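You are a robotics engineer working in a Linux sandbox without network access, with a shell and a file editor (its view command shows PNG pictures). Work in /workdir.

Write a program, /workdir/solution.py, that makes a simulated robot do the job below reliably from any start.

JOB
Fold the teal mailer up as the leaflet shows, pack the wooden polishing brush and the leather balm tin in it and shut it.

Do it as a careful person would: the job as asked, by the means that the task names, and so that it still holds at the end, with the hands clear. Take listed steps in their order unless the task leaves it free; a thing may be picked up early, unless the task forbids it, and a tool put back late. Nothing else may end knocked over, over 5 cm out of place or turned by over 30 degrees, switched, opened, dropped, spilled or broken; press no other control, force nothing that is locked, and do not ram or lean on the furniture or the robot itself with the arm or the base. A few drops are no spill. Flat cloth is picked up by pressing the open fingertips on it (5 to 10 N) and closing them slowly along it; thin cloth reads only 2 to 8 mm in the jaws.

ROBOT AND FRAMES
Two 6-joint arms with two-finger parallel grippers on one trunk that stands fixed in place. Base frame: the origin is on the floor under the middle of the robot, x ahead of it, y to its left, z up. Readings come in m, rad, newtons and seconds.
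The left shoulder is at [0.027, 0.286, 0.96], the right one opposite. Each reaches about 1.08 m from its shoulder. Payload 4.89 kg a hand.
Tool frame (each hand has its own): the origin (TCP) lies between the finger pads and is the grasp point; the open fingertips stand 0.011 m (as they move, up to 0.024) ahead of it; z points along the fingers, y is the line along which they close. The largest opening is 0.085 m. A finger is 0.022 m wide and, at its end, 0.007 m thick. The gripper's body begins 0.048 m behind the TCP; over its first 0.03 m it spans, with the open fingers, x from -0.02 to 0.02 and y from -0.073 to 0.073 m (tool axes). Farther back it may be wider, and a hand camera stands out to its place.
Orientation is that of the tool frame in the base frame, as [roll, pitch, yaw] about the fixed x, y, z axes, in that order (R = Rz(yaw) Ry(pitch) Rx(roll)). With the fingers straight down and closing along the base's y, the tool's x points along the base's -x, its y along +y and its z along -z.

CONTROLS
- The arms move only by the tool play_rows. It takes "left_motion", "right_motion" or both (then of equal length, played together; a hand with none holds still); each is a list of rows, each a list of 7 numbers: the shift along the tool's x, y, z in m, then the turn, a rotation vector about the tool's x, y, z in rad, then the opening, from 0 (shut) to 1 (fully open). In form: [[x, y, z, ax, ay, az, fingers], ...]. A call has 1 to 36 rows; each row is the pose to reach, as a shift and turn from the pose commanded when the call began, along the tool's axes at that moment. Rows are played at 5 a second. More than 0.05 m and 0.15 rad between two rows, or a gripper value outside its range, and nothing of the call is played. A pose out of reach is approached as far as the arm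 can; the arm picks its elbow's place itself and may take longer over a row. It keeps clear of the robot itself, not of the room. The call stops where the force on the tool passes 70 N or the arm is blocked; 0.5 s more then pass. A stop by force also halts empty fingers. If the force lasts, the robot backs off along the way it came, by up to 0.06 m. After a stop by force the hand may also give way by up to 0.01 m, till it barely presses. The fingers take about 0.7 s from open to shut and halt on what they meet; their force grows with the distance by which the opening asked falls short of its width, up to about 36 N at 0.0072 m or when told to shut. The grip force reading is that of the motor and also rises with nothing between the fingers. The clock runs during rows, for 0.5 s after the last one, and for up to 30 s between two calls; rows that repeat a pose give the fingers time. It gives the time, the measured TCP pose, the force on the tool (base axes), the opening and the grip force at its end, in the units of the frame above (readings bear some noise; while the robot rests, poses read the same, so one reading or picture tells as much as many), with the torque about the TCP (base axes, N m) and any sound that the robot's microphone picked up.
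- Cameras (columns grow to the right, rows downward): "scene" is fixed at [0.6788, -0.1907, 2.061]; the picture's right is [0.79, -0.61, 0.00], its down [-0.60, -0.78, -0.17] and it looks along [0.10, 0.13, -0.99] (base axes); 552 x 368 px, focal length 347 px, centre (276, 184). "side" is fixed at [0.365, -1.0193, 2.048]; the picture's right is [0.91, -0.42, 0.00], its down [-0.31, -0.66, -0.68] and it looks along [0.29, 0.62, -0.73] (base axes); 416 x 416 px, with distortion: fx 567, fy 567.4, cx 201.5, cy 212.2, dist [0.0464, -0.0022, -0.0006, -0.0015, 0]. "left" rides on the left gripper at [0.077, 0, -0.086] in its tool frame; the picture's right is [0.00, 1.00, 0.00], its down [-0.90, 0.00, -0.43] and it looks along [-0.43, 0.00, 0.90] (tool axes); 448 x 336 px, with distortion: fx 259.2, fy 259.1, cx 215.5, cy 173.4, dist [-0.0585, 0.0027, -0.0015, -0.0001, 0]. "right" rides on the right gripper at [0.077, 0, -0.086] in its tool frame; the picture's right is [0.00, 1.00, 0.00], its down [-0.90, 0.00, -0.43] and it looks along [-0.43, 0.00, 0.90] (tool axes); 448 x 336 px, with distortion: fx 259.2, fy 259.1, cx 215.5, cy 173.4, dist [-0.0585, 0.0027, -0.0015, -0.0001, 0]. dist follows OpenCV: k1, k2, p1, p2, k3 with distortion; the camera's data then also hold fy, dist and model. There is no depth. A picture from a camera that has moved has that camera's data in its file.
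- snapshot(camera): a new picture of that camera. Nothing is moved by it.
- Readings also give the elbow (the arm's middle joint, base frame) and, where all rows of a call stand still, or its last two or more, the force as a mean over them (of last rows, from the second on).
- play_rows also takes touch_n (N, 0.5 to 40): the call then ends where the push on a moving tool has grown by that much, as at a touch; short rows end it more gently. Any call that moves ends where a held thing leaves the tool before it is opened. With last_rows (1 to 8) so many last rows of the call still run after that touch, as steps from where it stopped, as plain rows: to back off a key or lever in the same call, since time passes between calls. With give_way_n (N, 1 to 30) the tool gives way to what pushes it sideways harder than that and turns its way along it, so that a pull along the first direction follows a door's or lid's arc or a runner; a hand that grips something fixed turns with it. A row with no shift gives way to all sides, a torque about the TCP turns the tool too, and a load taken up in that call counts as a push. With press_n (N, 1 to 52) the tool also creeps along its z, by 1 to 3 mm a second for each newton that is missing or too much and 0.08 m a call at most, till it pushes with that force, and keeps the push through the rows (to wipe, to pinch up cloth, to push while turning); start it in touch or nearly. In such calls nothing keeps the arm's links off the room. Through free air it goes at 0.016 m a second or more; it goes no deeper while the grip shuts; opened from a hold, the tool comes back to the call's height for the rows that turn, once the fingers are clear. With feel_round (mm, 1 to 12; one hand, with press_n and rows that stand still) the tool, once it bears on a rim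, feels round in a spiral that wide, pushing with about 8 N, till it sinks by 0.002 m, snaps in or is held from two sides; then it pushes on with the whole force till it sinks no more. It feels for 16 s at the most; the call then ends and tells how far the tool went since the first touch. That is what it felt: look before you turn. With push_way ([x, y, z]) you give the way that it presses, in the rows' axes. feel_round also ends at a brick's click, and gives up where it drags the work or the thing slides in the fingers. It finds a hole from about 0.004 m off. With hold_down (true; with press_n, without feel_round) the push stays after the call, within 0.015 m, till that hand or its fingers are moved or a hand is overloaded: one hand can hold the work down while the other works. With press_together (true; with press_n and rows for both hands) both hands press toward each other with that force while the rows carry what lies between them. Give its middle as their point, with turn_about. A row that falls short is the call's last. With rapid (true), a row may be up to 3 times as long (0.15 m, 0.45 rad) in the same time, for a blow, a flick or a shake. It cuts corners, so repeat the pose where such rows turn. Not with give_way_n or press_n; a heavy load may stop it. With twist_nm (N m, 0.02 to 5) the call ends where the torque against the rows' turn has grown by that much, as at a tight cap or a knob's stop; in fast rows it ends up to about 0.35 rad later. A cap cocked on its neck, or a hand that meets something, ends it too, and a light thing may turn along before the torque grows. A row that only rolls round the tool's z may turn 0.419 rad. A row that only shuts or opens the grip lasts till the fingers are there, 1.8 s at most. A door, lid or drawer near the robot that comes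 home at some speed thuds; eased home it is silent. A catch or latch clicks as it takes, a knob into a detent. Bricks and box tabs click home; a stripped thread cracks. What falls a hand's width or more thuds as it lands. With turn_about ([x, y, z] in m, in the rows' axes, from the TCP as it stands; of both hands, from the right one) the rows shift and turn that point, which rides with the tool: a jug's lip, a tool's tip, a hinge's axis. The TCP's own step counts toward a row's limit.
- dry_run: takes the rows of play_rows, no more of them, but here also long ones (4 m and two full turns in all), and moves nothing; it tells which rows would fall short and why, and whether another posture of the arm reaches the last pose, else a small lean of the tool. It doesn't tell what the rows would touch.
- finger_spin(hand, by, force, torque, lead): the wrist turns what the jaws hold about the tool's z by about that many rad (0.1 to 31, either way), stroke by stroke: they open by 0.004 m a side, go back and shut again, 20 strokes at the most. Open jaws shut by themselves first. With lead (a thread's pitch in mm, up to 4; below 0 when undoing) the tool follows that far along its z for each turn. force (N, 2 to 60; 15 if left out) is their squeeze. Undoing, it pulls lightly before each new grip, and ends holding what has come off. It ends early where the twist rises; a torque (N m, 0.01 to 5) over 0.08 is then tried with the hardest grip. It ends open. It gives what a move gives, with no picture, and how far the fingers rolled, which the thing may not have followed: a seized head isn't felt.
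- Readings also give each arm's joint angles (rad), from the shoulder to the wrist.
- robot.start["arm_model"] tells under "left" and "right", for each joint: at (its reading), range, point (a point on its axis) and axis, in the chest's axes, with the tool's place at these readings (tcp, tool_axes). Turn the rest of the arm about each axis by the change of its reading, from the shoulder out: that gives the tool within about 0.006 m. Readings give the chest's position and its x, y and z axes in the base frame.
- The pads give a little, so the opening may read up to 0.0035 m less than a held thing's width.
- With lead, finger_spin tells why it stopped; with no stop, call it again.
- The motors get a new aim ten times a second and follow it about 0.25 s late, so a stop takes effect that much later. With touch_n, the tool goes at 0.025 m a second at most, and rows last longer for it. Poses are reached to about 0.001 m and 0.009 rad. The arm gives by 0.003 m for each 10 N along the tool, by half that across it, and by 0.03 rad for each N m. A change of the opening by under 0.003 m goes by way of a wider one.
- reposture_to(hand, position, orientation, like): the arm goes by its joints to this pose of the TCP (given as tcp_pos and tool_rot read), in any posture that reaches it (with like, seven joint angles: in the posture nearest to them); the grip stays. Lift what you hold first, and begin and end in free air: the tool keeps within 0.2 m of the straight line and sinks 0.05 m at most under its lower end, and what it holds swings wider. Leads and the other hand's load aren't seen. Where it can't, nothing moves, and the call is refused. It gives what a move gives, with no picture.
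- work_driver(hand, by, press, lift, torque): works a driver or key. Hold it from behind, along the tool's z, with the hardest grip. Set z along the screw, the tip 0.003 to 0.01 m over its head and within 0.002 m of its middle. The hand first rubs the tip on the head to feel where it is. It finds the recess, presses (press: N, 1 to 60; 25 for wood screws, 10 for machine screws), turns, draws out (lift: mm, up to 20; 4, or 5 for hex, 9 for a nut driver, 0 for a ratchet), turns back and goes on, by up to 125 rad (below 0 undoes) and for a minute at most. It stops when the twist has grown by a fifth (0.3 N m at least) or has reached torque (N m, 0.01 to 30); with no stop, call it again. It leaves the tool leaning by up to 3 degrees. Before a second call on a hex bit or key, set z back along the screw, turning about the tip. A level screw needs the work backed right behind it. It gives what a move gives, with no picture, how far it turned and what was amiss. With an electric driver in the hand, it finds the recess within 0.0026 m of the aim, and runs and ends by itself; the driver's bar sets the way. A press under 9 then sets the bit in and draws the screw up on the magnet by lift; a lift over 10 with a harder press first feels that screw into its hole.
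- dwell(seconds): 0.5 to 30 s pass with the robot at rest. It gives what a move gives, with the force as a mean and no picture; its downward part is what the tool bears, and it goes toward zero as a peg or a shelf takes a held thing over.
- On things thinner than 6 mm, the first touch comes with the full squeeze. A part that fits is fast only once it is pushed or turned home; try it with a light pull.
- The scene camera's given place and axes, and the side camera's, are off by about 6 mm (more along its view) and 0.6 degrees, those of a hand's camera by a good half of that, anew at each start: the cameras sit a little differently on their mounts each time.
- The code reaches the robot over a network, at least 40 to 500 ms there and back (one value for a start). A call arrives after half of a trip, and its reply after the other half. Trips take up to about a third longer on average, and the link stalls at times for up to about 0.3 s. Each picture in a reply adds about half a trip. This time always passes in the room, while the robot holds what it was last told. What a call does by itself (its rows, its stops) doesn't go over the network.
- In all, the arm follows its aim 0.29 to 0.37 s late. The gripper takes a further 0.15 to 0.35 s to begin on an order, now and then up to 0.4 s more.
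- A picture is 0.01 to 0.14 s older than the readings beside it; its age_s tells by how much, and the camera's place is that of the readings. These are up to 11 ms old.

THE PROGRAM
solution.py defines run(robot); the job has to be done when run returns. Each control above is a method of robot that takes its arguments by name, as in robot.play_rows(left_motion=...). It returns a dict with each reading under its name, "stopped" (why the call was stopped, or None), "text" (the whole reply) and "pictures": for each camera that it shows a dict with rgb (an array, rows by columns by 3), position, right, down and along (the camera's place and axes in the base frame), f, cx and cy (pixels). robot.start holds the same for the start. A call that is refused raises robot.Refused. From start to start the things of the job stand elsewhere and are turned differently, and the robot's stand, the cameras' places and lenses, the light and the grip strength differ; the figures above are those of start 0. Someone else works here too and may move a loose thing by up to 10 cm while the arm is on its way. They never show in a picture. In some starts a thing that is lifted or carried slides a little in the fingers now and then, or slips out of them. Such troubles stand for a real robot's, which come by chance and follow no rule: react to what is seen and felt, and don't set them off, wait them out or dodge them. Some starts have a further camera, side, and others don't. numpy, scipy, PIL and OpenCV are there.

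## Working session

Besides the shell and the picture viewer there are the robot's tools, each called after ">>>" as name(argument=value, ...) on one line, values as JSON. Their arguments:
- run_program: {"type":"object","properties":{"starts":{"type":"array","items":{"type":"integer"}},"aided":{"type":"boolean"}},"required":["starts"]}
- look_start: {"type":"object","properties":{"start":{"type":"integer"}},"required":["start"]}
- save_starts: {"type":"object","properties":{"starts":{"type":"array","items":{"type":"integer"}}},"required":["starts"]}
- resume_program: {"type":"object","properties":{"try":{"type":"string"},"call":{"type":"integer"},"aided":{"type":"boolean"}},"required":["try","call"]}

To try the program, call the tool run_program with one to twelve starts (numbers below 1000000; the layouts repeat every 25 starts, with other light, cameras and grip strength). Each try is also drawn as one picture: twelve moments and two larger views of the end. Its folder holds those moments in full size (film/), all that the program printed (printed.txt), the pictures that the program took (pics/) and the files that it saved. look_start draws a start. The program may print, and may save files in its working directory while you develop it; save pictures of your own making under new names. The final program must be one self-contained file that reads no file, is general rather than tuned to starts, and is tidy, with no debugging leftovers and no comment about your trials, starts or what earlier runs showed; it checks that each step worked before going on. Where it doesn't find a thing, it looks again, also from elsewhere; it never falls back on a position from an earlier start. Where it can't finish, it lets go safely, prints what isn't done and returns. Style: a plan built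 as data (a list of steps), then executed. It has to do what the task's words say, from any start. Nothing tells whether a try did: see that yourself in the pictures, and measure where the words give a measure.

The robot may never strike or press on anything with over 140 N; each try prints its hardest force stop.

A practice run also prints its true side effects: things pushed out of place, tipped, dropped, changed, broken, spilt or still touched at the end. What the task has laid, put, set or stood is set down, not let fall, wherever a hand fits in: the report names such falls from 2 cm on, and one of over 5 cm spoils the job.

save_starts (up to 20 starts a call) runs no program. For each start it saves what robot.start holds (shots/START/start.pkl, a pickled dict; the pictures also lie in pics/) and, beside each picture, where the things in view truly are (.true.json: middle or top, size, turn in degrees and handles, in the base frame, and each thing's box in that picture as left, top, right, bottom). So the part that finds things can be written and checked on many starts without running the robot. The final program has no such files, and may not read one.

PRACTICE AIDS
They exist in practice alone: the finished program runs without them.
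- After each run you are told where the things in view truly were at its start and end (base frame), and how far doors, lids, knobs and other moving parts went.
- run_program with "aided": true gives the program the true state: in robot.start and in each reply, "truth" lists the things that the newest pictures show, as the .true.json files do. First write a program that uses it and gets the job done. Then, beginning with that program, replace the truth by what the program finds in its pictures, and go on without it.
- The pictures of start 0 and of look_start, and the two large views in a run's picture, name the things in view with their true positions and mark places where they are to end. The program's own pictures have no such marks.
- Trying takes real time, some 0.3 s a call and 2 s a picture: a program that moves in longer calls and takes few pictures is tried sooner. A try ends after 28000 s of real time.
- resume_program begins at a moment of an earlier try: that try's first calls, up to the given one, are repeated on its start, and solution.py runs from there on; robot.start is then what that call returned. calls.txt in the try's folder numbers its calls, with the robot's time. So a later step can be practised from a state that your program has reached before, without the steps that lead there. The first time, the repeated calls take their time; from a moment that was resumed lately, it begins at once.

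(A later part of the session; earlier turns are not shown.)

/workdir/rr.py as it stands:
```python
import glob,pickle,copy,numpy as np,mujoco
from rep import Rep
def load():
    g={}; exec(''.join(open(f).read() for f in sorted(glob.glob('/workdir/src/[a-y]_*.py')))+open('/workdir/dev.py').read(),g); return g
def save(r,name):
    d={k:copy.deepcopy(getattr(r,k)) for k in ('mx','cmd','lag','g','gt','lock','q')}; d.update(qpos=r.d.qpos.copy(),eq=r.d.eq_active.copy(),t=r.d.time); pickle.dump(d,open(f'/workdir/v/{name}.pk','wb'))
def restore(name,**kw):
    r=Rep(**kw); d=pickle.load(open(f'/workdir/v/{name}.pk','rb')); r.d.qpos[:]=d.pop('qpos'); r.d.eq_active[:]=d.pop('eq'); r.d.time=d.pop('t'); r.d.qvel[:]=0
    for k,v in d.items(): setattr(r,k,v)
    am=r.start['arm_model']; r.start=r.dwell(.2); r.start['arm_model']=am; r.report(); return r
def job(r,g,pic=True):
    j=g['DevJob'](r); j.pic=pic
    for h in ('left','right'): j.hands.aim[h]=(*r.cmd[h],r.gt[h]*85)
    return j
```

```bash
cd /workdir && ls && cat src/a_motion.py
```

```text
__pycache__
dev.py
e1.py
e_drag.py
exp1.py
kin.py
lib0.py
mk.sh
pics
rep.py
rr.py
runs
shots
solution.py
src
start0
t0.py
t1.py
t2.py
t2b.py
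t3.py
tools.py
tr.py
v
import re

import cv2
import numpy as np
from scipy.spatial.transform import Rotation

HANDS = ("left", "right")
SIDE = {"left": 1, "right": -1}
OTHER = {"left": "right", "right": "left"}
JAWS = 85.0          # widest opening, mm
PAD = 11.0           # half a finger's width, mm
FINGER = 6.5         # a finger's thickness at its end, mm
GIVE = 0.00015       # how far the arm gives across the tool (twice that along it), m per N


class Failed(Exception):
    """A step could not be done."""


def cos(deg):
    return np.cos(np.radians(deg))


def sin(deg):
    return np.sin(np.radians(deg))


def ramp(x, x0, x1):
    """0 before x0, 1 after x1, linear in between."""
    return float(np.clip((x - x0) / (x1 - x0), 0, 1))


def tip_reach(gap):
    """How far the fingertips stand ahead of the TCP at this opening (mm)."""
    return np.sqrt(57.5 ** 2 - (gap / 2 - 5.7) ** 2) - 33.1


def attitude(camera, lean=(0, 0)):
    """Fingers down, the hand camera toward the bearing `camera`, the wrist then leant by `lean` (degrees along u, v)."""
    down = np.array([[cos(camera), sin(camera), 0], [sin(camera), -cos(camera), 0], [0, 0, -1]])
    return Rotation.from_rotvec(np.radians([-lean[1], lean[0], 0])).as_matrix() @ down


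class Frame:
    """A frame on the counter top, in mm: u ahead, v to the left, w up."""

    def __init__(self, x, y, z, yaw):
        self.origin = np.array([x, y, z], float)
        self.yaw = float(yaw)
        self.R = Rotation.from_euler("z", yaw, degrees=True).as_matrix()

    def world(self, points):
        return self.origin + np.asarray(points, float) @ self.R.T / 1000

    def local(self, points):
        return (np.asarray(points, float) - self.origin) @ self.R * 1000

    def toward(self, other, share):
        return Frame(*(self.origin + (other.origin - self.origin) * share), self.yaw + (other.yaw - self.yaw) * share)

    def steps(self, other):
        return int(np.linalg.norm(other.origin - self.origin) / 0.012 + abs(other.yaw - self.yaw) / 4) + 1

    def pose(self, place, camera, lean=(0, 0), gap=0.0, point=(0, 0), side=1):
        """Hand pose that puts `point` of the fingertips' plane (tool x, y) at `place`; side -1 mirrors it in v."""
        R = self.R @ attitude(side * camera, (lean[0], side * lean[1]))
        offset = np.array([point[0], side * point[1], tip_reach(gap)]) / 1000
        return self.world([place[0], side * place[1], place[2]]) - R @ offset, R, gap


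def between(a, b, step=45.0):
    """Poses from a (left out) to b, at most `step` mm and one row's turn apart."""
    turn = Rotation.from_matrix(a[1].T @ b[1]).as_rotvec()
    most = 0.41 if np.hypot(turn[0], turn[1]) + np.linalg.norm(b[0] - a[0]) < 1e-6 else 0.145
    n = int(np.ceil(max(np.linalg.norm(b[0] - a[0]) * 1000 / step, np.linalg.norm(turn) / most, 1)))
    return [(a[0] + (b[0] - a[0]) * k / n, a[1] @ Rotation.from_rotvec(turn * k / n).as_matrix(), b[2])
            for k in range(1, n + 1)]


def lifted(pose, mm):
    return pose[0] + [0, 0, mm / 1000], pose[1], pose[2]


def pressed(pose, newtons):
    """The pose to command so that a hand which just touches at `pose` presses straight down with this force."""
    along = pose[1][:, 2]
    return pose[0] + newtons * GIVE * (along * abs(along[2]) - [0, 0, 1]), pose[1], pose[2]


class Hands:
    """Keeps the commanded poses and turns lists of poses into rows."""

    def __init__(self, robot):
        self.robot = robot
        self.reply = robot.start
        self.carrying = False
        self.aim = {h: (*self.measured(h), min(JAWS, self.width(h))) for h in HANDS}

    def measured(self, hand):
        return (np.array(self.reply[hand + "_tcp_pos"]),
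                Rotation.from_euler("xyz", self.reply[hand + "_tool_rot"]).as_matrix())

    def width(self, hand):
        return self.reply[hand + "_width"] * 1000

    def force(self, hand):
        return np.array(self.reply.get(hand + "_mean force", self.reply[hand + "_contact_force"]))

    def move(self, left=None, right=None, step=45.0, **options):
        """Takes each hand through its list of poses, both at once. Returns why it stopped, or None."""
        paths = {}
        for hand, poses in zip(HANDS, (left, right)):
            if poses:
                stations = [self.aim[hand]] + list(poses)
                paths[hand] = [p for a, b in zip(stations, stations[1:]) for p in between(a, b, step)]
        count = max(len(p) for p in paths.values())
        paths = {hand: (path + path[-1:] * count)[:count] for hand, path in paths.items()}
        for first in range(0, count, 36):
            stopped = self.play({hand: path[first:first + 36] for hand, path in paths.items()}, options)
            if stopped and "left the tool" in stopped and not self.carrying:
                row = first + int(re.search(r"row (\d+)", stopped).group(1))
                return self.move(**{hand: path[row - 1:] for hand, path in paths.items()}, step=step, **options)
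            if stopped:
                return stopped
        return None

    def play(self, paths, options):
        rows = {}
        for hand, path in paths.items():
            p0, R0, _ = self.aim[hand]
            rows[hand + "_motion"] = [
                [*map(float, R0.T @ (p - p0)), *map(float, Rotation.from_matrix(R0.T @ R).as_rotvec()), gap / JAWS]
                for p, R, gap in path]
        self.reply = self.robot.play_rows(**rows, **options)
        for hand, path in paths.items():
            self.aim[hand] = (*self.measured(hand), path[-1][2]) if self.reply["stopped"] else path[-1]
        return self.reply["stopped"]

    def one(self, hand, poses, **options):
        return self.move(**{hand: poses}, **options)

    def feel(self, hand, goal, step=0.8, newtons=2.5):
        """Creeps toward goal. True if the hand met something on the way."""
        return self.one(hand, [goal], step=step, touch_n=newtons) is not None
```

```bash
cd /workdir && cat src/c_fold.py && cat e1.py dev.py mk.sh tr.py
```

```text
# The mailer's dimensions in its own frame (mm): creases and free edges.
HALF_DEPTH, HALF_WIDTH, HEIGHT, CARD = 63.5, 103.3, 63.0, 3.0
EAR_CREASE, WING_CREASE, SIDE_LENGTH, WALL_TOP = 100.0, 91.5, 130.0, 6.7
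LID, FLAP = 123.8, 57.2
WALL_REST = 67.0     # where an overfolded wall springs back to, degrees


def swing(angle, radius, behind=0.0):
    """A point `radius` from a crease and `behind` a panel that is folded by `angle`: (outward, up)."""
    return radius * cos(angle) + behind * sin(angle), radius * sin(angle) - behind * cos(angle)


def edge_arc(angle, length, squeeze, slide):
    """Where a fingertip must be (outward of the crease, up) to swing a panel up by its free edge.

    It presses the edge toward the crease ever more, and later slides `slide` mm down behind it."""
    out, up = swing(angle, length - 1.0 - squeeze * ramp(angle, 0, 35))
    return out, up - slide * ramp(angle, 45, 85) - 0.3


def hold(job, hand, approach, place, camera, lean, gap=0.0, high=110):
    """Presses the mailer down with the shut fingers, while the other hand goes through `approach`.

    Returns the way out."""
    def at(above):
        pose = job.box.pose((place[0], place[1], place[2] + above), camera, lean, gap, side=SIDE[hand])
        return lifted(pose, PAD * abs(pose[1][2, 0]) + FINGER * abs(pose[1][2, 1]))
    firm = pressed(at(0), 30)
    job.hands.move(**{hand: [at(high), at(10), at(3), at(0), firm], OTHER[hand]: approach})
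    return [at(0), at(high)]


def square_up(job, route):
    """Cages the sheet between two fingertips in opposite inner corners and slides it along the route."""
    box, hands = job.box, job.hands
    rear = "left" if route[-1].yaw > box.yaw else "right"

    def at(frame, hand, du, dv, w):
        way = 1 if hand == rear else -1
        return frame.pose((way * (66 + du), 161 + dv, w), 180, (-10 * (way > 0), 0), 0, (way * PAD, -FINGER), SIDE[hand])

    def both(stations, **options):
        hands.move(**{h: [at(f, h, *place) for f, *place in stations] for h in HANDS}, **options)
    both([(box, 9, 9, 70), (box, 9, 9, 8)])
    both([(box, 9, 9, 0.3), (box, 9, 0, 0.3), (box, 0, 0, 0.3)], step=5)
    job.log('caged')
    frames = [box] + route
    steps = [a.toward(b, k / n) for a, b in zip(frames, frames[1:]) for n in [a.steps(b)] for k in range(1, n + 1)]
    both([(f, 0, 0, 0.3) for f in steps + steps[-1:]])
    job.box = route[-1]
    job.log('slid')
    both([(job.box, 4, 4, 0.3), (job.box, 5, 5, 15), (job.box, 5, 5, 80)])


def raise_back_wall(job):
    """Tips the sheet over the counter's edge to get a finger under the lid, then swings lid and wall over."""
    box, hands = job.box, job.hands
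    grip = dict(camera=180, lean=(-60, 0))

    def tipper(w):
        return box.pose((-108, 0, w), gap=60, point=(PAD, 0), **grip)

    def peg(out, up, v=125):
        return box.pose((HALF_DEPTH + out, v, up), -90, (0, 60))
    hands.move(left=[peg(140, 70, 175), peg(140, 12, 175)], right=[tipper(60), tipper(12)])
    hands.move(right=[tipper(-7)], step=7)
    job.log('tipped')
    hands.move(left=[peg(140, 12, 132)], step=20)
    job.log('in')
    hands.move(right=[tipper(15)], step=7)
    leave = hold(job, "right", None, (-31, 0, CARD), gap=60, high=15, **grip)
    job.log('held')
    hands.one("left", [peg(*swing(a, 140, 14)) for a in (20, 30, 40, 50, 60, 70, 80, 90)])
    job.log('90')
    hands.one("left", [peg(*swing(a, r, 12), v) for a, r, v in ((102, 130, 120), (114, 120, 105), (126, 110, 90), (134, 105, 80), (140, 105, 80))])
    job.log('138')
    hands.one("left", [peg(*swing(a, 125, 14), v) for a, v in ((125, 105), (110, 125), (95, 125), (80, 125), (68, 125), (62, 135), (62, 220))])
    job.log('rel')
    hands.move(right=leave)


def raise_front_wall(job):
    """Hooks a finger under the overhanging front wall and swings it over."""
    box, hands = job.box, job.hands

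    def at(out, up):
        return box.pose((-HALF_DEPTH - out, 28, up), 180, (-45, 0), 0, (-PAD, 0), side=-1)
    leave = hold(job, "left", [at(100, 60), at(90, -25)], (26, 25, CARD), 180, (0, 20))
    job.log('held')
    hands.one("right", [at(45, -25)] + [at(*swing(a, 46, b)) for a, b in
                                       ((0, 18), (20, 10), (40, 3), (60, 1.5), (80, 1.5), (100, 1.5), (115, 1.5), (128, 1.5), (134, 1.5), (134, 1.5))])
    job.log('136')
    hands.one("right", [at(*swing(a, 46, 1.5)) for a in (110, 85, 60)] + [at(60, 50), at(60, 110)])
    job.log('rel')
    return leave


def flap_path(job, side, crease, root, way, tilt, height, reach, last, lean):
    """Fingertip poses that swing a side flap of an upright panel round to `last` degrees and back.

    The panel rises from `root` (u, w) at `tilt` degrees; `way` is 1 at the back of the box, -1 at its front."""
    def at(angle, radius, rise=0.0):
        early = ramp(angle, 110, 15)
        out, inward = swing(angle, radius, 1.5 + 11 * abs(cos(angle)) + 6.5 * sin(angle))
        u, w = swing(tilt, height, -inward)
        return job.box.pose((way * (root[0] + u), crease + out, root[1] + w + rise), 180,
                            (way * 12 * early - 20 * (1 - early) * (way > 0), lean + 14 * early), side=side)
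    stroke = [at(a, reach) for a in (-18, 15, 45, 75, 100, 125, last - 10, last, last)]
    back = [at(a, reach) for a in (last - 30, last - 60)] + [at(70, reach + 6), at(60, reach + 30, 20)]
    return [at(-12, reach + 45, 70), at(-12, reach + 45)], stroke + back


def fold_ear(job, hand, way):
    entry, stroke = flap_path(job, SIDE[hand], EAR_CREASE, (HALF_DEPTH, CARD / 2), way, WALL_REST, 18, 47, 158, 31)
    job.hands.one(hand, entry + stroke[:9])
    job.log('ear')
    job.hands.one(hand, stroke[9:] + [lifted(stroke[-1], 60)])
    job.log('rel')


def hold_by_ears(job, hand, approach):
    """Presses two ears down and toward each other, which stands the front and back walls upright."""
    def at(tilt, depth=0.0, shift=0.0):
        out, up = swing(tilt, 53, -45)
        return job.box.pose((shift, EAR_CREASE + 7, CARD / 2 + up - depth), 90, (0, 0),
                            2 * (HALF_DEPTH + out) - FINGER, side=SIDE[hand])
    job.hands.move(**{hand: [at(65, -45, 3), at(65, -6, 3), at(65, 1, 3)], OTHER[hand]: approach})
    job.log('on ears')
    job.hands.one(hand, [at(t, 1.0, 3 * ramp(t, 85, 65)) for t in range(68, 93, 3)] + [at(92, 3), at(92, 5)])
    return [at(92), at(80), at(68), lifted(at(65), 50)]


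def roll_side_wall(job, hand, by_ears=False):
    """Swings the side wall up by its edge, rolls its inner half over the ears and pinches the tabs home."""
    box, hands, side = job.box, job.hands, SIDE[hand]
    gap, top = 44, HEIGHT + CARD

    def edge(out, up):
        return box.pose((0, HALF_WIDTH + out, up), 90, (0, 0), gap, (-PAD, 0), side)

    def turned(camera):
        share = (camera - 90) / 90
        return box.pose((-(gap / 2 + 3) + share * 13, 60, top), camera, (0, 0), gap, (0, -(gap / 2 + 3)), side)

    def astride(opening, w):
        return box.pose((-12, HALF_WIDTH + 3, w), 180, (0, 0), opening, (0, opening / 2), side)
    approach = [edge(145, 70), edge(145, 8), edge(138, 1), edge(138, 0)]
    if by_ears:
        leave = hold_by_ears(job, OTHER[hand], approach)
    else:
        leave = hold(job, OTHER[hand], approach, (-4, 32, CARD), 90, (0, 15))
    job.log('held')
    if not hands.feel(hand, edge(124, 0)):
        raise Failed("the side wall's edge was not felt")
    length = 124 + side * (box.local(hands.measured(hand)[0]) - box.local(edge(124, 0)[0]))[1]
    job.log(f'felt {length:.1f}')
    hands.one(hand, [edge(length + d, up) for d, up in ((-0.5, 0), (-0.8, 3), (-1.8, 9), (-4, 18), (-8, 29), (-14, 42), (-24, 55))])
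    job.log('30')
    hands.one(hand, [edge(*p) for p in ((90, 63), (70, 70), (50, 80), (28, 92), (6, 98))])
    job.log('60')
    hands.one(hand, [edge(*p) for p in ((-15, 98), (-32, 90), (-44, 78), (-50, top))])
    job.log('flat!')
    hands.one(hand, [turned(c) for c in (112, 135, 158, 180)])
    job.log('turned')
    if hands.one(hand, [astride(gap, top - 10), astride(gap, top - 22), astride(gap, top - 34)], touch_n=25):
        job.log('jam!')
        return leave
    job.log('down!')
    for g, w in ((34, 26), (24, 24), (14, 24)):
        hands.one(hand, [astride(g, w)] * 3)
        job.log(f'pinch {g}')
    p, R, _ = hands.aim[hand]
    hands.one(hand, [(p, R, 0)] * 3)
    job.log('shut')
    hands.one(hand, [(p, R, 22)] * 2 + [lifted((p, R, 22), 80)])
    job.log('rel')
    return leave

def run(robot):
    j=DevJob(robot); H=j.hands; ears=abs(j.box.yaw)<5
    square_up(j,[Frame(0.662,-0.035,.82,0)]); j.log('sq'); j.true_box()
    H.move(right=[j.box.pose((-140,-120,110),180,(-45,0),60)])
    raise_back_wall(j); j.log('back'); j.true_box()
    H.move(right=[j.box.pose((-140,0,110),180,(-45,0))], left=[j.box.pose((0,200,130),180,(0,15))])
    leave=raise_front_wall(j)
    fold_ear(j,'right',-1); fold_ear(j,'right',1); j.log('rears')
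    H.move(left=leave+[j.box.pose((-40,220,120),180,(0,30))]); j.true_box()
    H.move(right=[j.box.pose((-20,140,130),90,(0,15),side=-1)])
    leave=hold(j,'right',None,(-4,32,3),90,(0,15)); j.log('held')
    fold_ear(j,'left',-1); fold_ear(j,'left',1); j.log('lears!')
    H.move(right=leave); j.true_box()
    leave=roll_side_wall(j,'left',ears); j.log('side!')
    H.move(left=[lifted(H.aim['left'],60)]); H.move(right=leave); j.log('end!')
SH={'front wall':'F','back wall':'B','lid':'Lid','tuck flap':'T','left front ear':'lfe','right front ear':'rfe','left back ear':'lbe','right back ear':'rbe','left outer wall':'lo','right outer wall':'ro','left wall top':'lt','right wall top':'rt','left inner wall':'li','right inner wall':'ri','left lid wing':'lw','right lid wing':'rw'}
def truth(r): return {t['name']:t for t in r.get('truth',[])}
class DevJob:
    def __init__(s,robot):
        s.robot=robot; s.hands=Hands(robot); s.T={}; s.rep=type(robot).__name__=='Rep'; s.pic=False
        if 'left_tcp_pos' in robot.start: s.true_box()
    def true_box(s):
        m=truth(s.hands.reply).get('teal mailer') or truth(s.robot.snapshot(camera='scene'))['teal mailer']; s.box=Frame(*m['centre'][:2],0.82,m['yaw']+90)
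    def log(s,tag):
        r=s.hands.reply; T=truth(r)
        if not s.rep and tag.endswith('!'):
            for c in ('scene','side'):
                try: T.update(truth(s.robot.snapshot(camera=c)))
                except s.robot.Refused: pass
        m=T.get('teal mailer'); s.T=T
        b=(s.box.local(m['centre']).round().astype(int).tolist(),round(m['yaw']+90-s.box.yaw),m['tilt']) if m else None
        print(f"{tag} t={r.get('t',0):.0f}",b,' '.join(f"{k}={T['teal mailer '+n]['now']:.0f}" for n,k in SH.items() if 'teal mailer '+n in T and abs(T['teal mailer '+n]['now'])>1.5),'L',s.hands.force('left').round().astype(int).tolist(),'R',s.hands.force('right').round().astype(int).tolist(),f"w {s.hands.width('left'):.0f} {s.hands.width('right'):.0f}",(r['stopped'] or '')[:60],*[l[:110] for l in r['text'].split('\n') if l and not l.startswith(('stops so far','t:','left_','right_','chest','left joints','right joints','stopped'))])
        if s.rep:
            print(s.robot.report())
            if s.pic: s.robot.keep(tag)
#!/bin/bash
# usage: mk.sh exp.py  -> solution.py for an aided experiment
cat src/[a-y]_*.py dev.py "$1" > solution.py; python3 -m py_compile solution.py
import sys
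from rr import *
g=load(); exec(open(sys.argv[1]).read(),g); r=Rep(box=(0.73,-0.089,0.02),muf=.6,mut=.5); r.views=[(-.6,.1,.35)]
g['run'](r)
```

```bash
cd /workdir && cat rep.py rr.py tools.py
```

```text
"""My own rough model of the cell (measured dimensions), for designing motions."""
import numpy as np, mujoco, cv2, pickle, copy
from scipy.spatial.transform import Rotation as Rot
from kin import load
TZ=0.82
def sym(P): return P+[(u,-v) for u,v in P]
EAR=[(67,100),(67,155),(71,159.5),(109,159.5),(122,136),(124.5,100)]
WING=[(128,91.5),(130,100),(135,111.5),(150,128),(165,138),(182,146),(225,146),(243,91.5)]
def fl(P,su=1,sv=1): return [(u*su,v*sv) for u,v in P]
# name: parent, pivot(u,v), axis, polygon, crease length
PAN={'front wall':('base',(-63.5,0),(0,1,0),sym([(-63.5,100),(-127,100)]),200),
 'back wall':('base',(63.5,0),(0,-1,0),sym([(63.5,100),(126.5,100)]),200),
 'lid':('back wall',(126.5,0),(0,-1,0),sym([(126.5,91.5),(250.3,91.5)]),183),
 'tuck flap':('lid',(250.3,0),(0,-1,0),sym([(250.3,87.5),(290,87.5),(302,82),(307.5,70)]),175)}
for n,s in (('left',1),('right',-1)):
    PAN[n+' front ear']=('front wall',(-96,99.9*s),(s,0,0),fl(EAR,-1,s),58)
    PAN[n+' back ear']=('back wall',(96,99.9*s),(s,0,0),fl(EAR,1,s),58)
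    PAN[n+' lid wing']=('lid',(187,91.5*s),(s,0,0),fl(WING,1,s),115)
    PAN[n+' outer wall']=('base',(0,103.3*s),(s,0,0),fl([(-65,103.3),(65,103.3),(65,166.2),(-65,166.2)],1,s),130)
    PAN[n+' wall top']=(n+' outer wall',(0,166.2*s),(s,0,0),fl([(-61,166.2),(61,166.2),(61,172.9),(-61,172.9)],1,s),122)
    PAN[n+' inner wall']=(n+' wall top',(0,172.9*s),(s,0,0),fl([(-61,172.9),(61,172.9),(58,233.3),(-58,233.3)],1,s),122)
def S(a): return ' '.join(f'{x:.6g}' for x in np.ravel(a))
def build(box,brush,tin,muf,mut,muc):
    meshes=[]
    def mesh(V): meshes.append(f'<mesh name="m{len(meshes)}" vertex="{S(np.array(V)/1000)}"/>'); return f'm{len(meshes)-1}'
    def body(n):
        par,pv,ax,P,L=PAN[n]; pp=(0,0) if par=='base' else PAN[par][1]
        m=mesh([(u-pv[0],v-pv[1],z) for u,v in P for z in (-1.45,1.45)])
        x=f'<body name="{n}" pos="{S(np.r_[np.subtract(pv,pp),0]/1000)}"><joint name="{n}" axis="{S(ax)}" range="-1.5 3.05" armature="{L*2e-7}" damping="{L*1.5e-5}"/><geom name="{n}" class="card" type="mesh" mesh="{m}"/>'
        return x+''.join(body(k) for k in PAN if PAN[k][0]==n)+'</body>'
    def hand(h):
        x=f'<body name="{h}_t" mocap="true"><site name="{h}_t"/></body><body name="{h}" gravcomp="1"><joint type="free" name="{h}" /><inertial pos="0 0 0" mass="2" diaginertia=".01 .01 .01"/><site name="{h}"/>'
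        m=mesh([(a*x_,b*y_,z) for x_,y_,z in ((14,15,-48),(20,42,-85),(30,37,-100)) for a in (1,-1) for b in (1,-1)])
        x+=f'<body name="{h}b"><geom mass="1e-6" name="{h} palm" class="h" type="mesh" mesh="{m}"/><geom mass="1e-6" name="{h} wrist" class="h" type="cylinder" size=".038 .1" pos="0 0 -.2"/>'
        x+=f'<geom mass="1e-6" name="{h} camera" class="h" type="box" size=".014 .018 .014" pos=".083 0 -.097" euler="0 -0.44 0"/><geom mass="1e-6" name="{h} bracket" class="h" type="capsule" size=".006" fromto=".035 0 -.12 .075 0 -.102"/><geom mass="1e-6" name="{h} block" class="h" type="box" size=".012 .018 .019" pos="-.044 0 -.099"/></body>'
        for s in (1,-1):
            m=mesh([(a*w,s*y,z) for y,z,w in ((-1,38.4,7.5),(5.5,38.4,7.5),(5.5,6,13.5),(24,-4,13.5),(18,-12,13.5),(-6,-5,13.5),(-1,7,13.5)) for a in (1,-1)])
            x+=f'<body name="{h}{s}" gravcomp="1"><joint name="{h}{s}y" type="slide" axis="0 {s} 0" armature=".5"/><joint name="{h}{s}z" type="slide" axis="0 0 1" armature=".5"/><geom mass=".05" name="{h} pad{s}" class="h" rgba=".7 .7 .7 1" type="box" size=".011 .0034 .01875" pos="0 {s*-.0041} .02565"/><geom mass=".05" name="{h} foll{s}" class="h" type="mesh" mesh="{m}"/></body>'
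            for nm,py,pz,sz,ps in (('link',13.2,-77.5,'.0195 .0055 .03','0 0 .028'),('coup',0,0,'.013 .006 .03','0 0 .025')):
                x+=f'<body name="{h}{s}{nm}" pos="0 {s*py/1000} {pz/1000}"><geom name="{h} {nm}{s}" class="h" type="box" size="{sz}" pos="{ps}" mass="1e-6"/></body>'
        x+='</body>'
        for i in range(4): x+=f'<body name="{h}a{i}" mocap="true"><geom name="{h} arm{i}" type="capsule" size="{[.055,.04,.04,.04][i]} {[.21,.196,.085,.07][i]}" contype="0" conaffinity="0" group="1" rgba=".6 .7 .8 1"/></body>'
        return x
    act=''
    for h in ('left','right'):
        for i,(k,c) in enumerate(((6700,230),(6700,230),(3300,160),(33,1.1),(33,1.1),(33,1.1))):
            act+=f'<position name="{h}{i}" site="{h}" refsite="{h}_t" gear="{S(np.eye(6)[i])}" kp="{k}" kv="{c}"/>'
        for s in (1,-1): act+=f'<position name="{h}{s}y" joint="{h}{s}y" kp="10000" kv="120" forcerange="-36 36"/><position name="{h}{s}z" joint="{h}{s}z" kp="40000" kv="250"/>'
    q=lambda a:S([np.cos(a/2),0,0,np.sin(a/2)])
    W=f'''<geom name="table" type="box" size=".4 .9 .02" pos="1.0 0 {TZ-.02}" rgba=".3 .3 .3 1" friction="{mut}" priority="1" contype="7" conaffinity="7"/><geom type="plane" size="3 3 1" rgba=".6 .55 .5 1"/>
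<body name="base" pos="{box[0]} {box[1]} {TZ+.0015}" quat="{q(box[2])}"><freejoint name="base"/><geom name="base" class="card" type="box" size=".0635 .1033 .00145"/>{''.join(body(k) for k in PAN if PAN[k][0]=='base')}</body>
<body name="brush" pos="{brush[0]} {brush[1]} {TZ+.0146}" quat="{q(brush[2])}"><freejoint name="brush"/><geom name="brush" type="box" size=".055 .016 .0145" mass=".05" rgba=".8 .55 .3 1"/></body>
<body name="tin" pos="{tin[0]} {tin[1]} {TZ+.0121}"><freejoint name="tin"/><geom name="tin" type="cylinder" size=".027 .012" mass=".06" rgba=".1 .4 .15 1"/></body>{hand('left')}{hand('right')}'''
    eq=''.join(f'<connect name="{n}" body1="{n} inner wall" body2="base" anchor="0 {s*.0604} 0" active="false" solref=".01 1"/>' for n,s in (('left',1),('right',-1)))
    ex=''.join(f'<exclude body1="{h}1" body2="{h}-1"/>' for h in ('left','right'))
    return f'''<mujoco><compiler angle="radian"/><option timestep="0.001" integrator="implicitfast" cone="elliptic" impratio="10"/>
<default><geom solref=".004 1" solimp=".95 .99 .001" friction="{muc}"/><default class="card"><geom density="170" rgba=".2 .65 .6 1"/></default><default class="h"><geom rgba=".25 .25 .3 1" friction="{muf}" priority="2"/></default></default>
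<asset>{''.join(meshes)}</asset><worldbody>{W}</worldbody><equality>{eq}</equality><contact>{ex}</contact><actuator>{act}</actuator></mujoco>'''
H=('left','right')
class Refused(Exception): pass
class Rep:
    Refused=Refused
    def __init__(s,box=(0.689,-0.041,0.035),brush=(0.834,-0.378,0),tin=(0.765,0.296),muf=0.7,mut=0.4,muc=0.4,plateau=1.0,verbose=True):
        s.m=m=mujoco.MjModel.from_xml_string(build(box,brush,tin,muf,mut,muc)); s.d=d=mujoco.MjData(m)
        s.arm=load(); s.q={h:s.arm[h].at.copy() for h in H}; s.plateau=plateau; s.verbose=verbose
        s.names=list(PAN); s.j=np.array([m.joint(n).id for n in PAN]); s.qa=m.jnt_qposadr[s.j]; s.L=np.array([PAN[n][4] for n in PAN])/1000
        s.mx=np.zeros(len(PAN)); s.cmd={}; s.lag={}; s.g={}; s.gt={}; s.hold={h:None for h in H}; s.frames=[]; s.rec=None; s.lock={h:False for h in H}
        for i,n in enumerate(('left','right')): m.eq_data[i,3:6]=[0,(.0966,-.0966)[i],.0025]
        for h,p in (('left',[0.55,0.2,1.1]),('right',[0.55,-0.25,1.1])):
            R=np.diag([-1.,1,-1]); s.cmd[h]=(np.array(p),R); s.lag[h]=(np.array(p),Rot.from_matrix(R)); s.g[h]=s.gt[h]=1.0
            a=m.joint(h).qposadr[0]; d.qpos[a:a+7]=np.r_[p,0,0,1,0]
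            for k in (1,-1): d.joint(f'{h}{k}y').qpos=.05; d.joint(f'{h}{k}z').qpos=-.0334
        s.stat={}; s.warn=set(); s.tick({h:s.cmd[h] for h in H}); s.start=s.reply(None); s.start['arm_model']=pickle.load(open('/workdir/shots/0/start.pkl','rb'))['arm_model']
    def force(s,h):
        a=s.m.actuator(h+'0').id; return -s.lag[h][1].as_matrix()@s.d.actuator_force[a:a+3]
    def pose(s,h): b=s.d.body(h); return b.xpos.copy(), b.xmat.reshape(3,3).copy()
    def tick(s,aim,dt=0.01):
        m,d=s.m,s.d
        for h in H:
            p,R=aim[h]; p0,r0=s.lag[h]; k=dt/0.1
            s.lag[h]=(p0+(p-p0)*k, r0*Rot.from_rotvec((r0.inv()*Rot.from_matrix(R)).as_rotvec()*k))
            i=m.body(h+'_t').mocapid[0]; d.mocap_pos[i]=s.lag[h][0]; d.mocap_quat[i]=s.lag[h][1].as_quat(scalar_first=True)
            s.g[h]+=np.clip(s.gt[h]-s.g[h],-dt/0.7,dt/0.7)
            for k in (1,-1):
                y=d.joint(f'{h}{k}y').qpos[0]; Ly=np.clip(y-.0132,-.01,.038); z=-.0775+np.sqrt(.0575**2-Ly**2)
                d.actuator(f'{h}{k}y').ctrl=.0075+s.g[h]*.0425; d.actuator(f'{h}{k}z').ctrl=z
                a=np.arcsin(Ly/.0575); m.body(f'{h}{k}link').quat=[np.cos(a/2),-k*np.sin(a/2),0,0]
                th=.7-a-.13; e=np.array([.0306+.0318*np.cos(th),-.0835+.0318*np.sin(th)]); f=np.array([y+.018,z-.0065]); a=np.arctan2(*(f-e))
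                b=m.body(f'{h}{k}coup'); b.pos=[0,k*e[0],e[1]]; b.quat=[np.cos(a/2),-k*np.sin(a/2),0,0]
        q=d.qpos[s.qa]; s.mx=np.maximum(s.mx,q); rest=np.maximum(0,0.555*(s.mx-np.radians(9)))
        m.qpos_spring[s.qa]=rest; m.jnt_stiffness[s.j]=s.L*np.minimum(3.8,s.plateau/np.maximum(s.mx-rest,1e-3))
        mujoco.mj_step(m,d,10)
        for i,h in enumerate(H):
            if not s.lock[h]:
                b=d.body(h+' inner wall'); c=d.body('base')
                e=c.xmat.reshape(3,3).T@(b.xpos+b.xmat.reshape(3,3)@m.eq_data[i,:3]-c.xpos)-m.eq_data[i,3:6]
                if np.linalg.norm(e)<.002: s.lock[h]=True; d.eq_active[i]=1; s.sound.append('click')
        n=round(d.time*100)
        if n%5==0:
            f=np.zeros(6); acc={}
            for i in range(d.ncon):
                c=d.contact[i]; a,b=m.geom(c.geom1).name,m.geom(c.geom2).name
                ha,hb=m.geom_priority[c.geom1]==2,m.geom_priority[c.geom2]==2
                if ha or hb:
                    if hb: a,b=b,a
                    mujoco.mj_contactForce(m,d,i,f); k=a.rstrip('-1')+'>'+b; acc[k]=acc.get(k,0)+f[0]
            for k,v in acc.items(): s.stat[k]=max(s.stat.get(k,0),v)
        if n%20==0: s.arms()
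        if s.rec and n%s.rec==0: s.keep()
    sound=[]
    def arms(s):
        seg={}
        for h in H:
            p,R=s.lag[h][0],s.lag[h][1].as_matrix(); q,e=s.arm[h].ik(p,R,s.q[h],it=12); s.q[h]=q
            if e>.002: s.warn.add(h+' out of reach')
            if abs(np.sin(q[5]))<.2: s.warn.add(h+' wrist singular')
            if q[3]<.25: s.warn.add(h+' stretched')
            _,_,P,A=s.arm[h].fk(q); o=P[3]-P[2]; o=A[2]*(o@A[2])
            u=(P[4]-P[3])/np.linalg.norm(P[4]-P[3]); w=(P[5]-P[4])/np.linalg.norm(P[5]-P[4])
            seg[h]=[(P[1],P[2],.055),(P[2]+o,P[3],.04),(P[3]-u*.03,P[4]+u*.01,.04),(P[4]-w*.04,P[5],.04),(P[5]-R[:,2]*.02,p-R[:,2]*.12,.04),(p-R[:,2]*.06+R[:,1]*.045,p-R[:,2]*.06-R[:,1]*.045,.025),(p-R[:,2]*.06,p,.02),(p+R@[.083,0,-.097],p+R@[.04,0,-.12],.02)]
            for i in range(4):
                a,b,_=seg[h][i]; k=s.m.body(f'{h}a{i}').mocapid[0]; s.d.mocap_pos[k]=(a+b)/2; qq=np.zeros(4); mujoco.mju_quatZ2Vec(qq,b-a); s.d.mocap_quat[k]=qq
                if min(a[2],b[2])-.045<TZ and max(a[0],b[0])>.55: s.warn.add(f'{h} arm{i} near table')
        t=np.linspace(0,1,12)[:,None]
        pts={h:(np.concatenate([a+(b-a)*t for a,b,r in seg[h]]),np.repeat([r for a,b,r in seg[h]],12)) for h in H}
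        Dm=np.linalg.norm(pts['left'][0][:,None]-pts['right'][0][None],axis=2)-pts['left'][1][:,None]-pts['right'][1][None]
        s.gap=min(getattr(s,'gap',9),Dm.min())
    def play_rows(s,left_motion=None,right_motion=None,touch_n=None,press_n=None,push_way=(0,0,1),hold_down=False,**kw):
        M={h:np.array(r,float) for h,r in zip(H,(left_motion,right_motion)) if r is not None}; c0=dict(s.cmd); s.sound=[]; stopped=None
        dur=np.full(len(next(iter(M.values()))),0.2); assert len(dur)<=36
        for h,r in M.items():
            s.hold[h]=None; r=M[h]=np.r_[[np.r_[np.zeros(6),s.gt[h]]],r]; dp=np.linalg.norm(np.diff(r[:,:3],axis=0),axis=1)
            rv=(Rot.from_rotvec(r[:-1,3:6]).inv()*Rot.from_rotvec(r[1:,3:6])).as_rotvec(); da=np.linalg.norm(rv,axis=1); roll=np.linalg.norm(rv[:,:2],axis=1)<1e-3
            k=3 if kw.get('rapid') else 1
            if dp.max()>.05*k+1e-9 or (da>np.where(roll,.419,.15*k)).any(): raise Refused(f'row too long {dp.max()} {da.max()}')
            if touch_n: dur=np.maximum(dur,dp/.025)
            dur=np.where((dp<1e-6)&(da<1e-6),np.maximum(dur,np.abs(np.diff(r[:,6]))*.7+.3*(np.diff(r[:,6])!=0)),dur)
        f0={h:s.force(h) for h in M}; creep={h:0. for h in M}; off={h:np.zeros(3) for h in M}
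        def creeping():
            for h in M if press_n else ():
                w=c0[h][1]@np.array(push_way,float); w/=np.linalg.norm(w); f=-s.force(h)@w
                off[h]=off[h]+w*np.clip((press_n-f)*.0012,-.02,.02)*.01
        for i,T in enumerate(dur):
            n=int(round(T/.01))
            for k in range(1,n+1):
                creeping()
                for h,r in M.items():
                    x=r[i]+(r[i+1]-r[i])*k/n; ra,rb=Rot.from_rotvec(r[i,3:6]),Rot.from_rotvec(r[i+1,3:6])
                    s.cmd[h]=(c0[h][0]+c0[h][1]@x[:3]+off[h],c0[h][1]@(ra*Rot.from_rotvec((ra.inv()*rb).as_rotvec()*k/n)).as_matrix()); s.gt[h]=r[i+1,6] if k>=15 or i and r[i,6]==r[i+1,6] else s.gt[h]
                s.tick(s.cmd)
                for h in M:
                    if np.linalg.norm(s.force(h))>70: stopped='force'
                    if touch_n and np.linalg.norm(s.force(h)-f0[h])>touch_n: stopped='the force on the tool changed by as much as was asked'
                if stopped: break
            if stopped:
                for h in M: s.cmd[h]=s.pose(h)
                break
        for k in range(65):
            if press_n and not stopped:
                o=dict(off); creeping()
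                for h in M: s.cmd[h]=(s.cmd[h][0]+off[h]-o[h],s.cmd[h][1])
            s.tick(s.cmd)
        return s.reply(stopped)
    def dwell(s,seconds):
        for k in range(int(seconds*100)): s.tick(s.cmd)
        return s.reply(None)
    def snapshot(s,camera): r=s.reply(None); return r
    def boxpose(s):
        b=s.d.body('base'); R=b.xmat.reshape(3,3); return b.xpos.copy(),np.arctan2(R[1,0],R[0,0]),np.degrees(np.arccos(min(1,R[2,2])))
    def reply(s,stopped):
        r={'stopped':stopped,'t':s.d.time,'text':' '.join(s.sound),'pictures':{}}
        for h in H:
            p,R=s.pose(h); r[h+'_tcp_pos']=p.tolist(); r[h+'_tool_rot']=Rot.from_matrix(R).as_euler('xyz').tolist(); r[h+'_contact_force']=s.force(h).round(1).tolist()
            r[h+'_width']=float(s.d.joint(h+'1y').qpos[0]+s.d.joint(h+'-1y').qpos[0]-.015); r[h+'_joint angles']=s.q[h].round(2).tolist(); r[h+'_grasp_force']=abs(float(s.d.actuator(h+'1y').force[0]))
        p,a,t=s.boxpose(); T=[dict(name='teal mailer',centre=p.round(4).tolist(),yaw=round(np.degrees(a)-90,1),tilt=round(t))]
        T+=[dict(name='teal mailer '+n,now=np.degrees(s.d.qpos[a])) for n,a in zip(PAN,s.qa)]
        for n,k,o in (('wooden polishing brush','brush',-90),('leather balm tin','tin',0)):
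            b=s.d.body(k); T.append(dict(name=n,centre=b.xpos.round(4).tolist(),yaw=np.degrees(np.arctan2(b.xmat[3],b.xmat[0]))+o))
        r['truth']=T; return r
    def report(s):
        t='   contacts '+', '.join(f'{k}:{v:.0f}' for k,v in s.stat.items() if v>.3)+f' | gap {getattr(s,"gap",9)*1000:.0f} '+' '.join(s.warn); s.stat={}; s.warn=set(); s.gap=9; return t
    def render(s,eye,at,W=330,Hh=270,f=520):
        m,d=s.m,s.d; mujoco.mj_forward(m,d); eye=np.array(eye,float); a=at-eye; a/=np.linalg.norm(a); r=np.cross(a,[0,0,1]); r/=np.linalg.norm(r); dn=np.cross(a,r)
        U,V=np.meshgrid(np.arange(W)-W/2,np.arange(Hh)-Hh/2); Dv=(a+U[...,None]*r/f+V[...,None]*dn/f).reshape(-1,3); Dv/=np.linalg.norm(Dv,axis=1)[:,None]
        g=np.zeros(len(Dv),np.int32); dist=np.zeros(len(Dv)); N=np.zeros(Dv.size)
        mujoco.mj_multiRay(m,d,eye,Dv.ravel(),np.array([1,s.showarms,0,0,0,0],np.uint8),1,-1,g,dist,N,len(Dv),1e6)
        N=N.reshape(-1,3); sh=.55+.3*np.abs(N@[.3,.5,.81])+.25*np.abs((N*Dv).sum(1)); im=(m.geom_rgba[g,:3]*sh[:,None]).reshape(Hh,W,3); g=g.reshape(Hh,W)
        e=(g!=np.roll(g,1,0))|(g!=np.roll(g,1,1)); im[e]*=.55
        return (np.clip(im[...,::-1],0,1)*255).astype(np.uint8)
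    showarms=0
    views=[(-.45,.45,.5)]
    def keep(s,tag=''):
        c=s.boxpose()[0]+[0,0,.06]
        for v in s.views:
            im=s.render(c+v,c).copy(); cv2.putText(im,f'{s.d.time:.1f} {tag}',(3,14),0,.45,(0,255,255),1); s.frames.append(im)
    def sheet(s,cols=4,out='/workdir/v/m.png'):
        from tools import montage; montage(s.frames,cols,out); s.frames=[]
import glob,pickle,copy,numpy as np,mujoco
from rep import Rep
def load():
    g={}; exec(''.join(open(f).read() for f in sorted(glob.glob('/workdir/src/[a-y]_*.py')))+open('/workdir/dev.py').read(),g); return g
def save(r,name):
    d={k:copy.deepcopy(getattr(r,k)) for k in ('mx','cmd','lag','g','gt','lock','q')}; d.update(qpos=r.d.qpos.copy(),eq=r.d.eq_active.copy(),t=r.d.time); pickle.dump(d,open(f'/workdir/v/{name}.pk','wb'))
def restore(name,**kw):
    r=Rep(**kw); d=pickle.load(open(f'/workdir/v/{name}.pk','rb')); r.d.qpos[:]=d.pop('qpos'); r.d.eq_active[:]=d.pop('eq'); r.d.time=d.pop('t'); r.d.qvel[:]=0
    for k,v in d.items(): setattr(r,k,v)
    am=r.start['arm_model']; r.start=r.dwell(.2); r.start['arm_model']=am; r.report(); return r
def job(r,g,pic=True):
    j=g['DevJob'](r); j.pic=pic
    for h in ('left','right'): j.hands.aim[h]=(*r.cmd[h],r.gt[h]*85)
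    return j
import cv2, numpy as np, glob, sys
def montage(files, cols, out, scale=1.0, labels=None):
    ims=[cv2.imread(f) if isinstance(f,str) else f for f in files]
    ims=[cv2.resize(i,None,fx=scale,fy=scale,interpolation=cv2.INTER_CUBIC if scale>1 else cv2.INTER_AREA) for i in ims]
    h=max(i.shape[0] for i in ims); w=max(i.shape[1] for i in ims)
    rows=(len(ims)+cols-1)//cols
    M=np.zeros((rows*h,cols*w,3),np.uint8)
    for k,i in enumerate(ims):
        r,c=divmod(k,cols); M[r*h:r*h+i.shape[0],c*w:c*w+i.shape[1]]=i
        if labels: cv2.putText(M,str(labels[k]),(c*w+3,r*h+14),0,0.5,(0,255,255),1)
    cv2.imwrite(out,M)
import json
def loadpic(f):
    c=json.load(open(f.replace('.png','.json'))); c['bgr']=cv2.imread(f); c['rgb']=c['bgr'][...,::-1]; return c
def project(c,P):
    P=np.asarray(P,float)-np.array(c['position'])
    z=P@np.array(c['along']); x=P@np.array(c['right'])/z; y=P@np.array(c['down'])/z
    if 'dist' in c:
        k1,k2,p1,p2,k3=c['dist']; r2=x*x+y*y; s=1+k1*r2+k2*r2**2+k3*r2**3
        x,y=x*s+2*p1*x*y+p2*(r2+2*x*x), y*s+p1*(r2+2*y*y)+2*p2*x*y
    return np.stack([c['cx']+c['f']*x,c['cy']+c.get('fy',c['f'])*y],-1)
```

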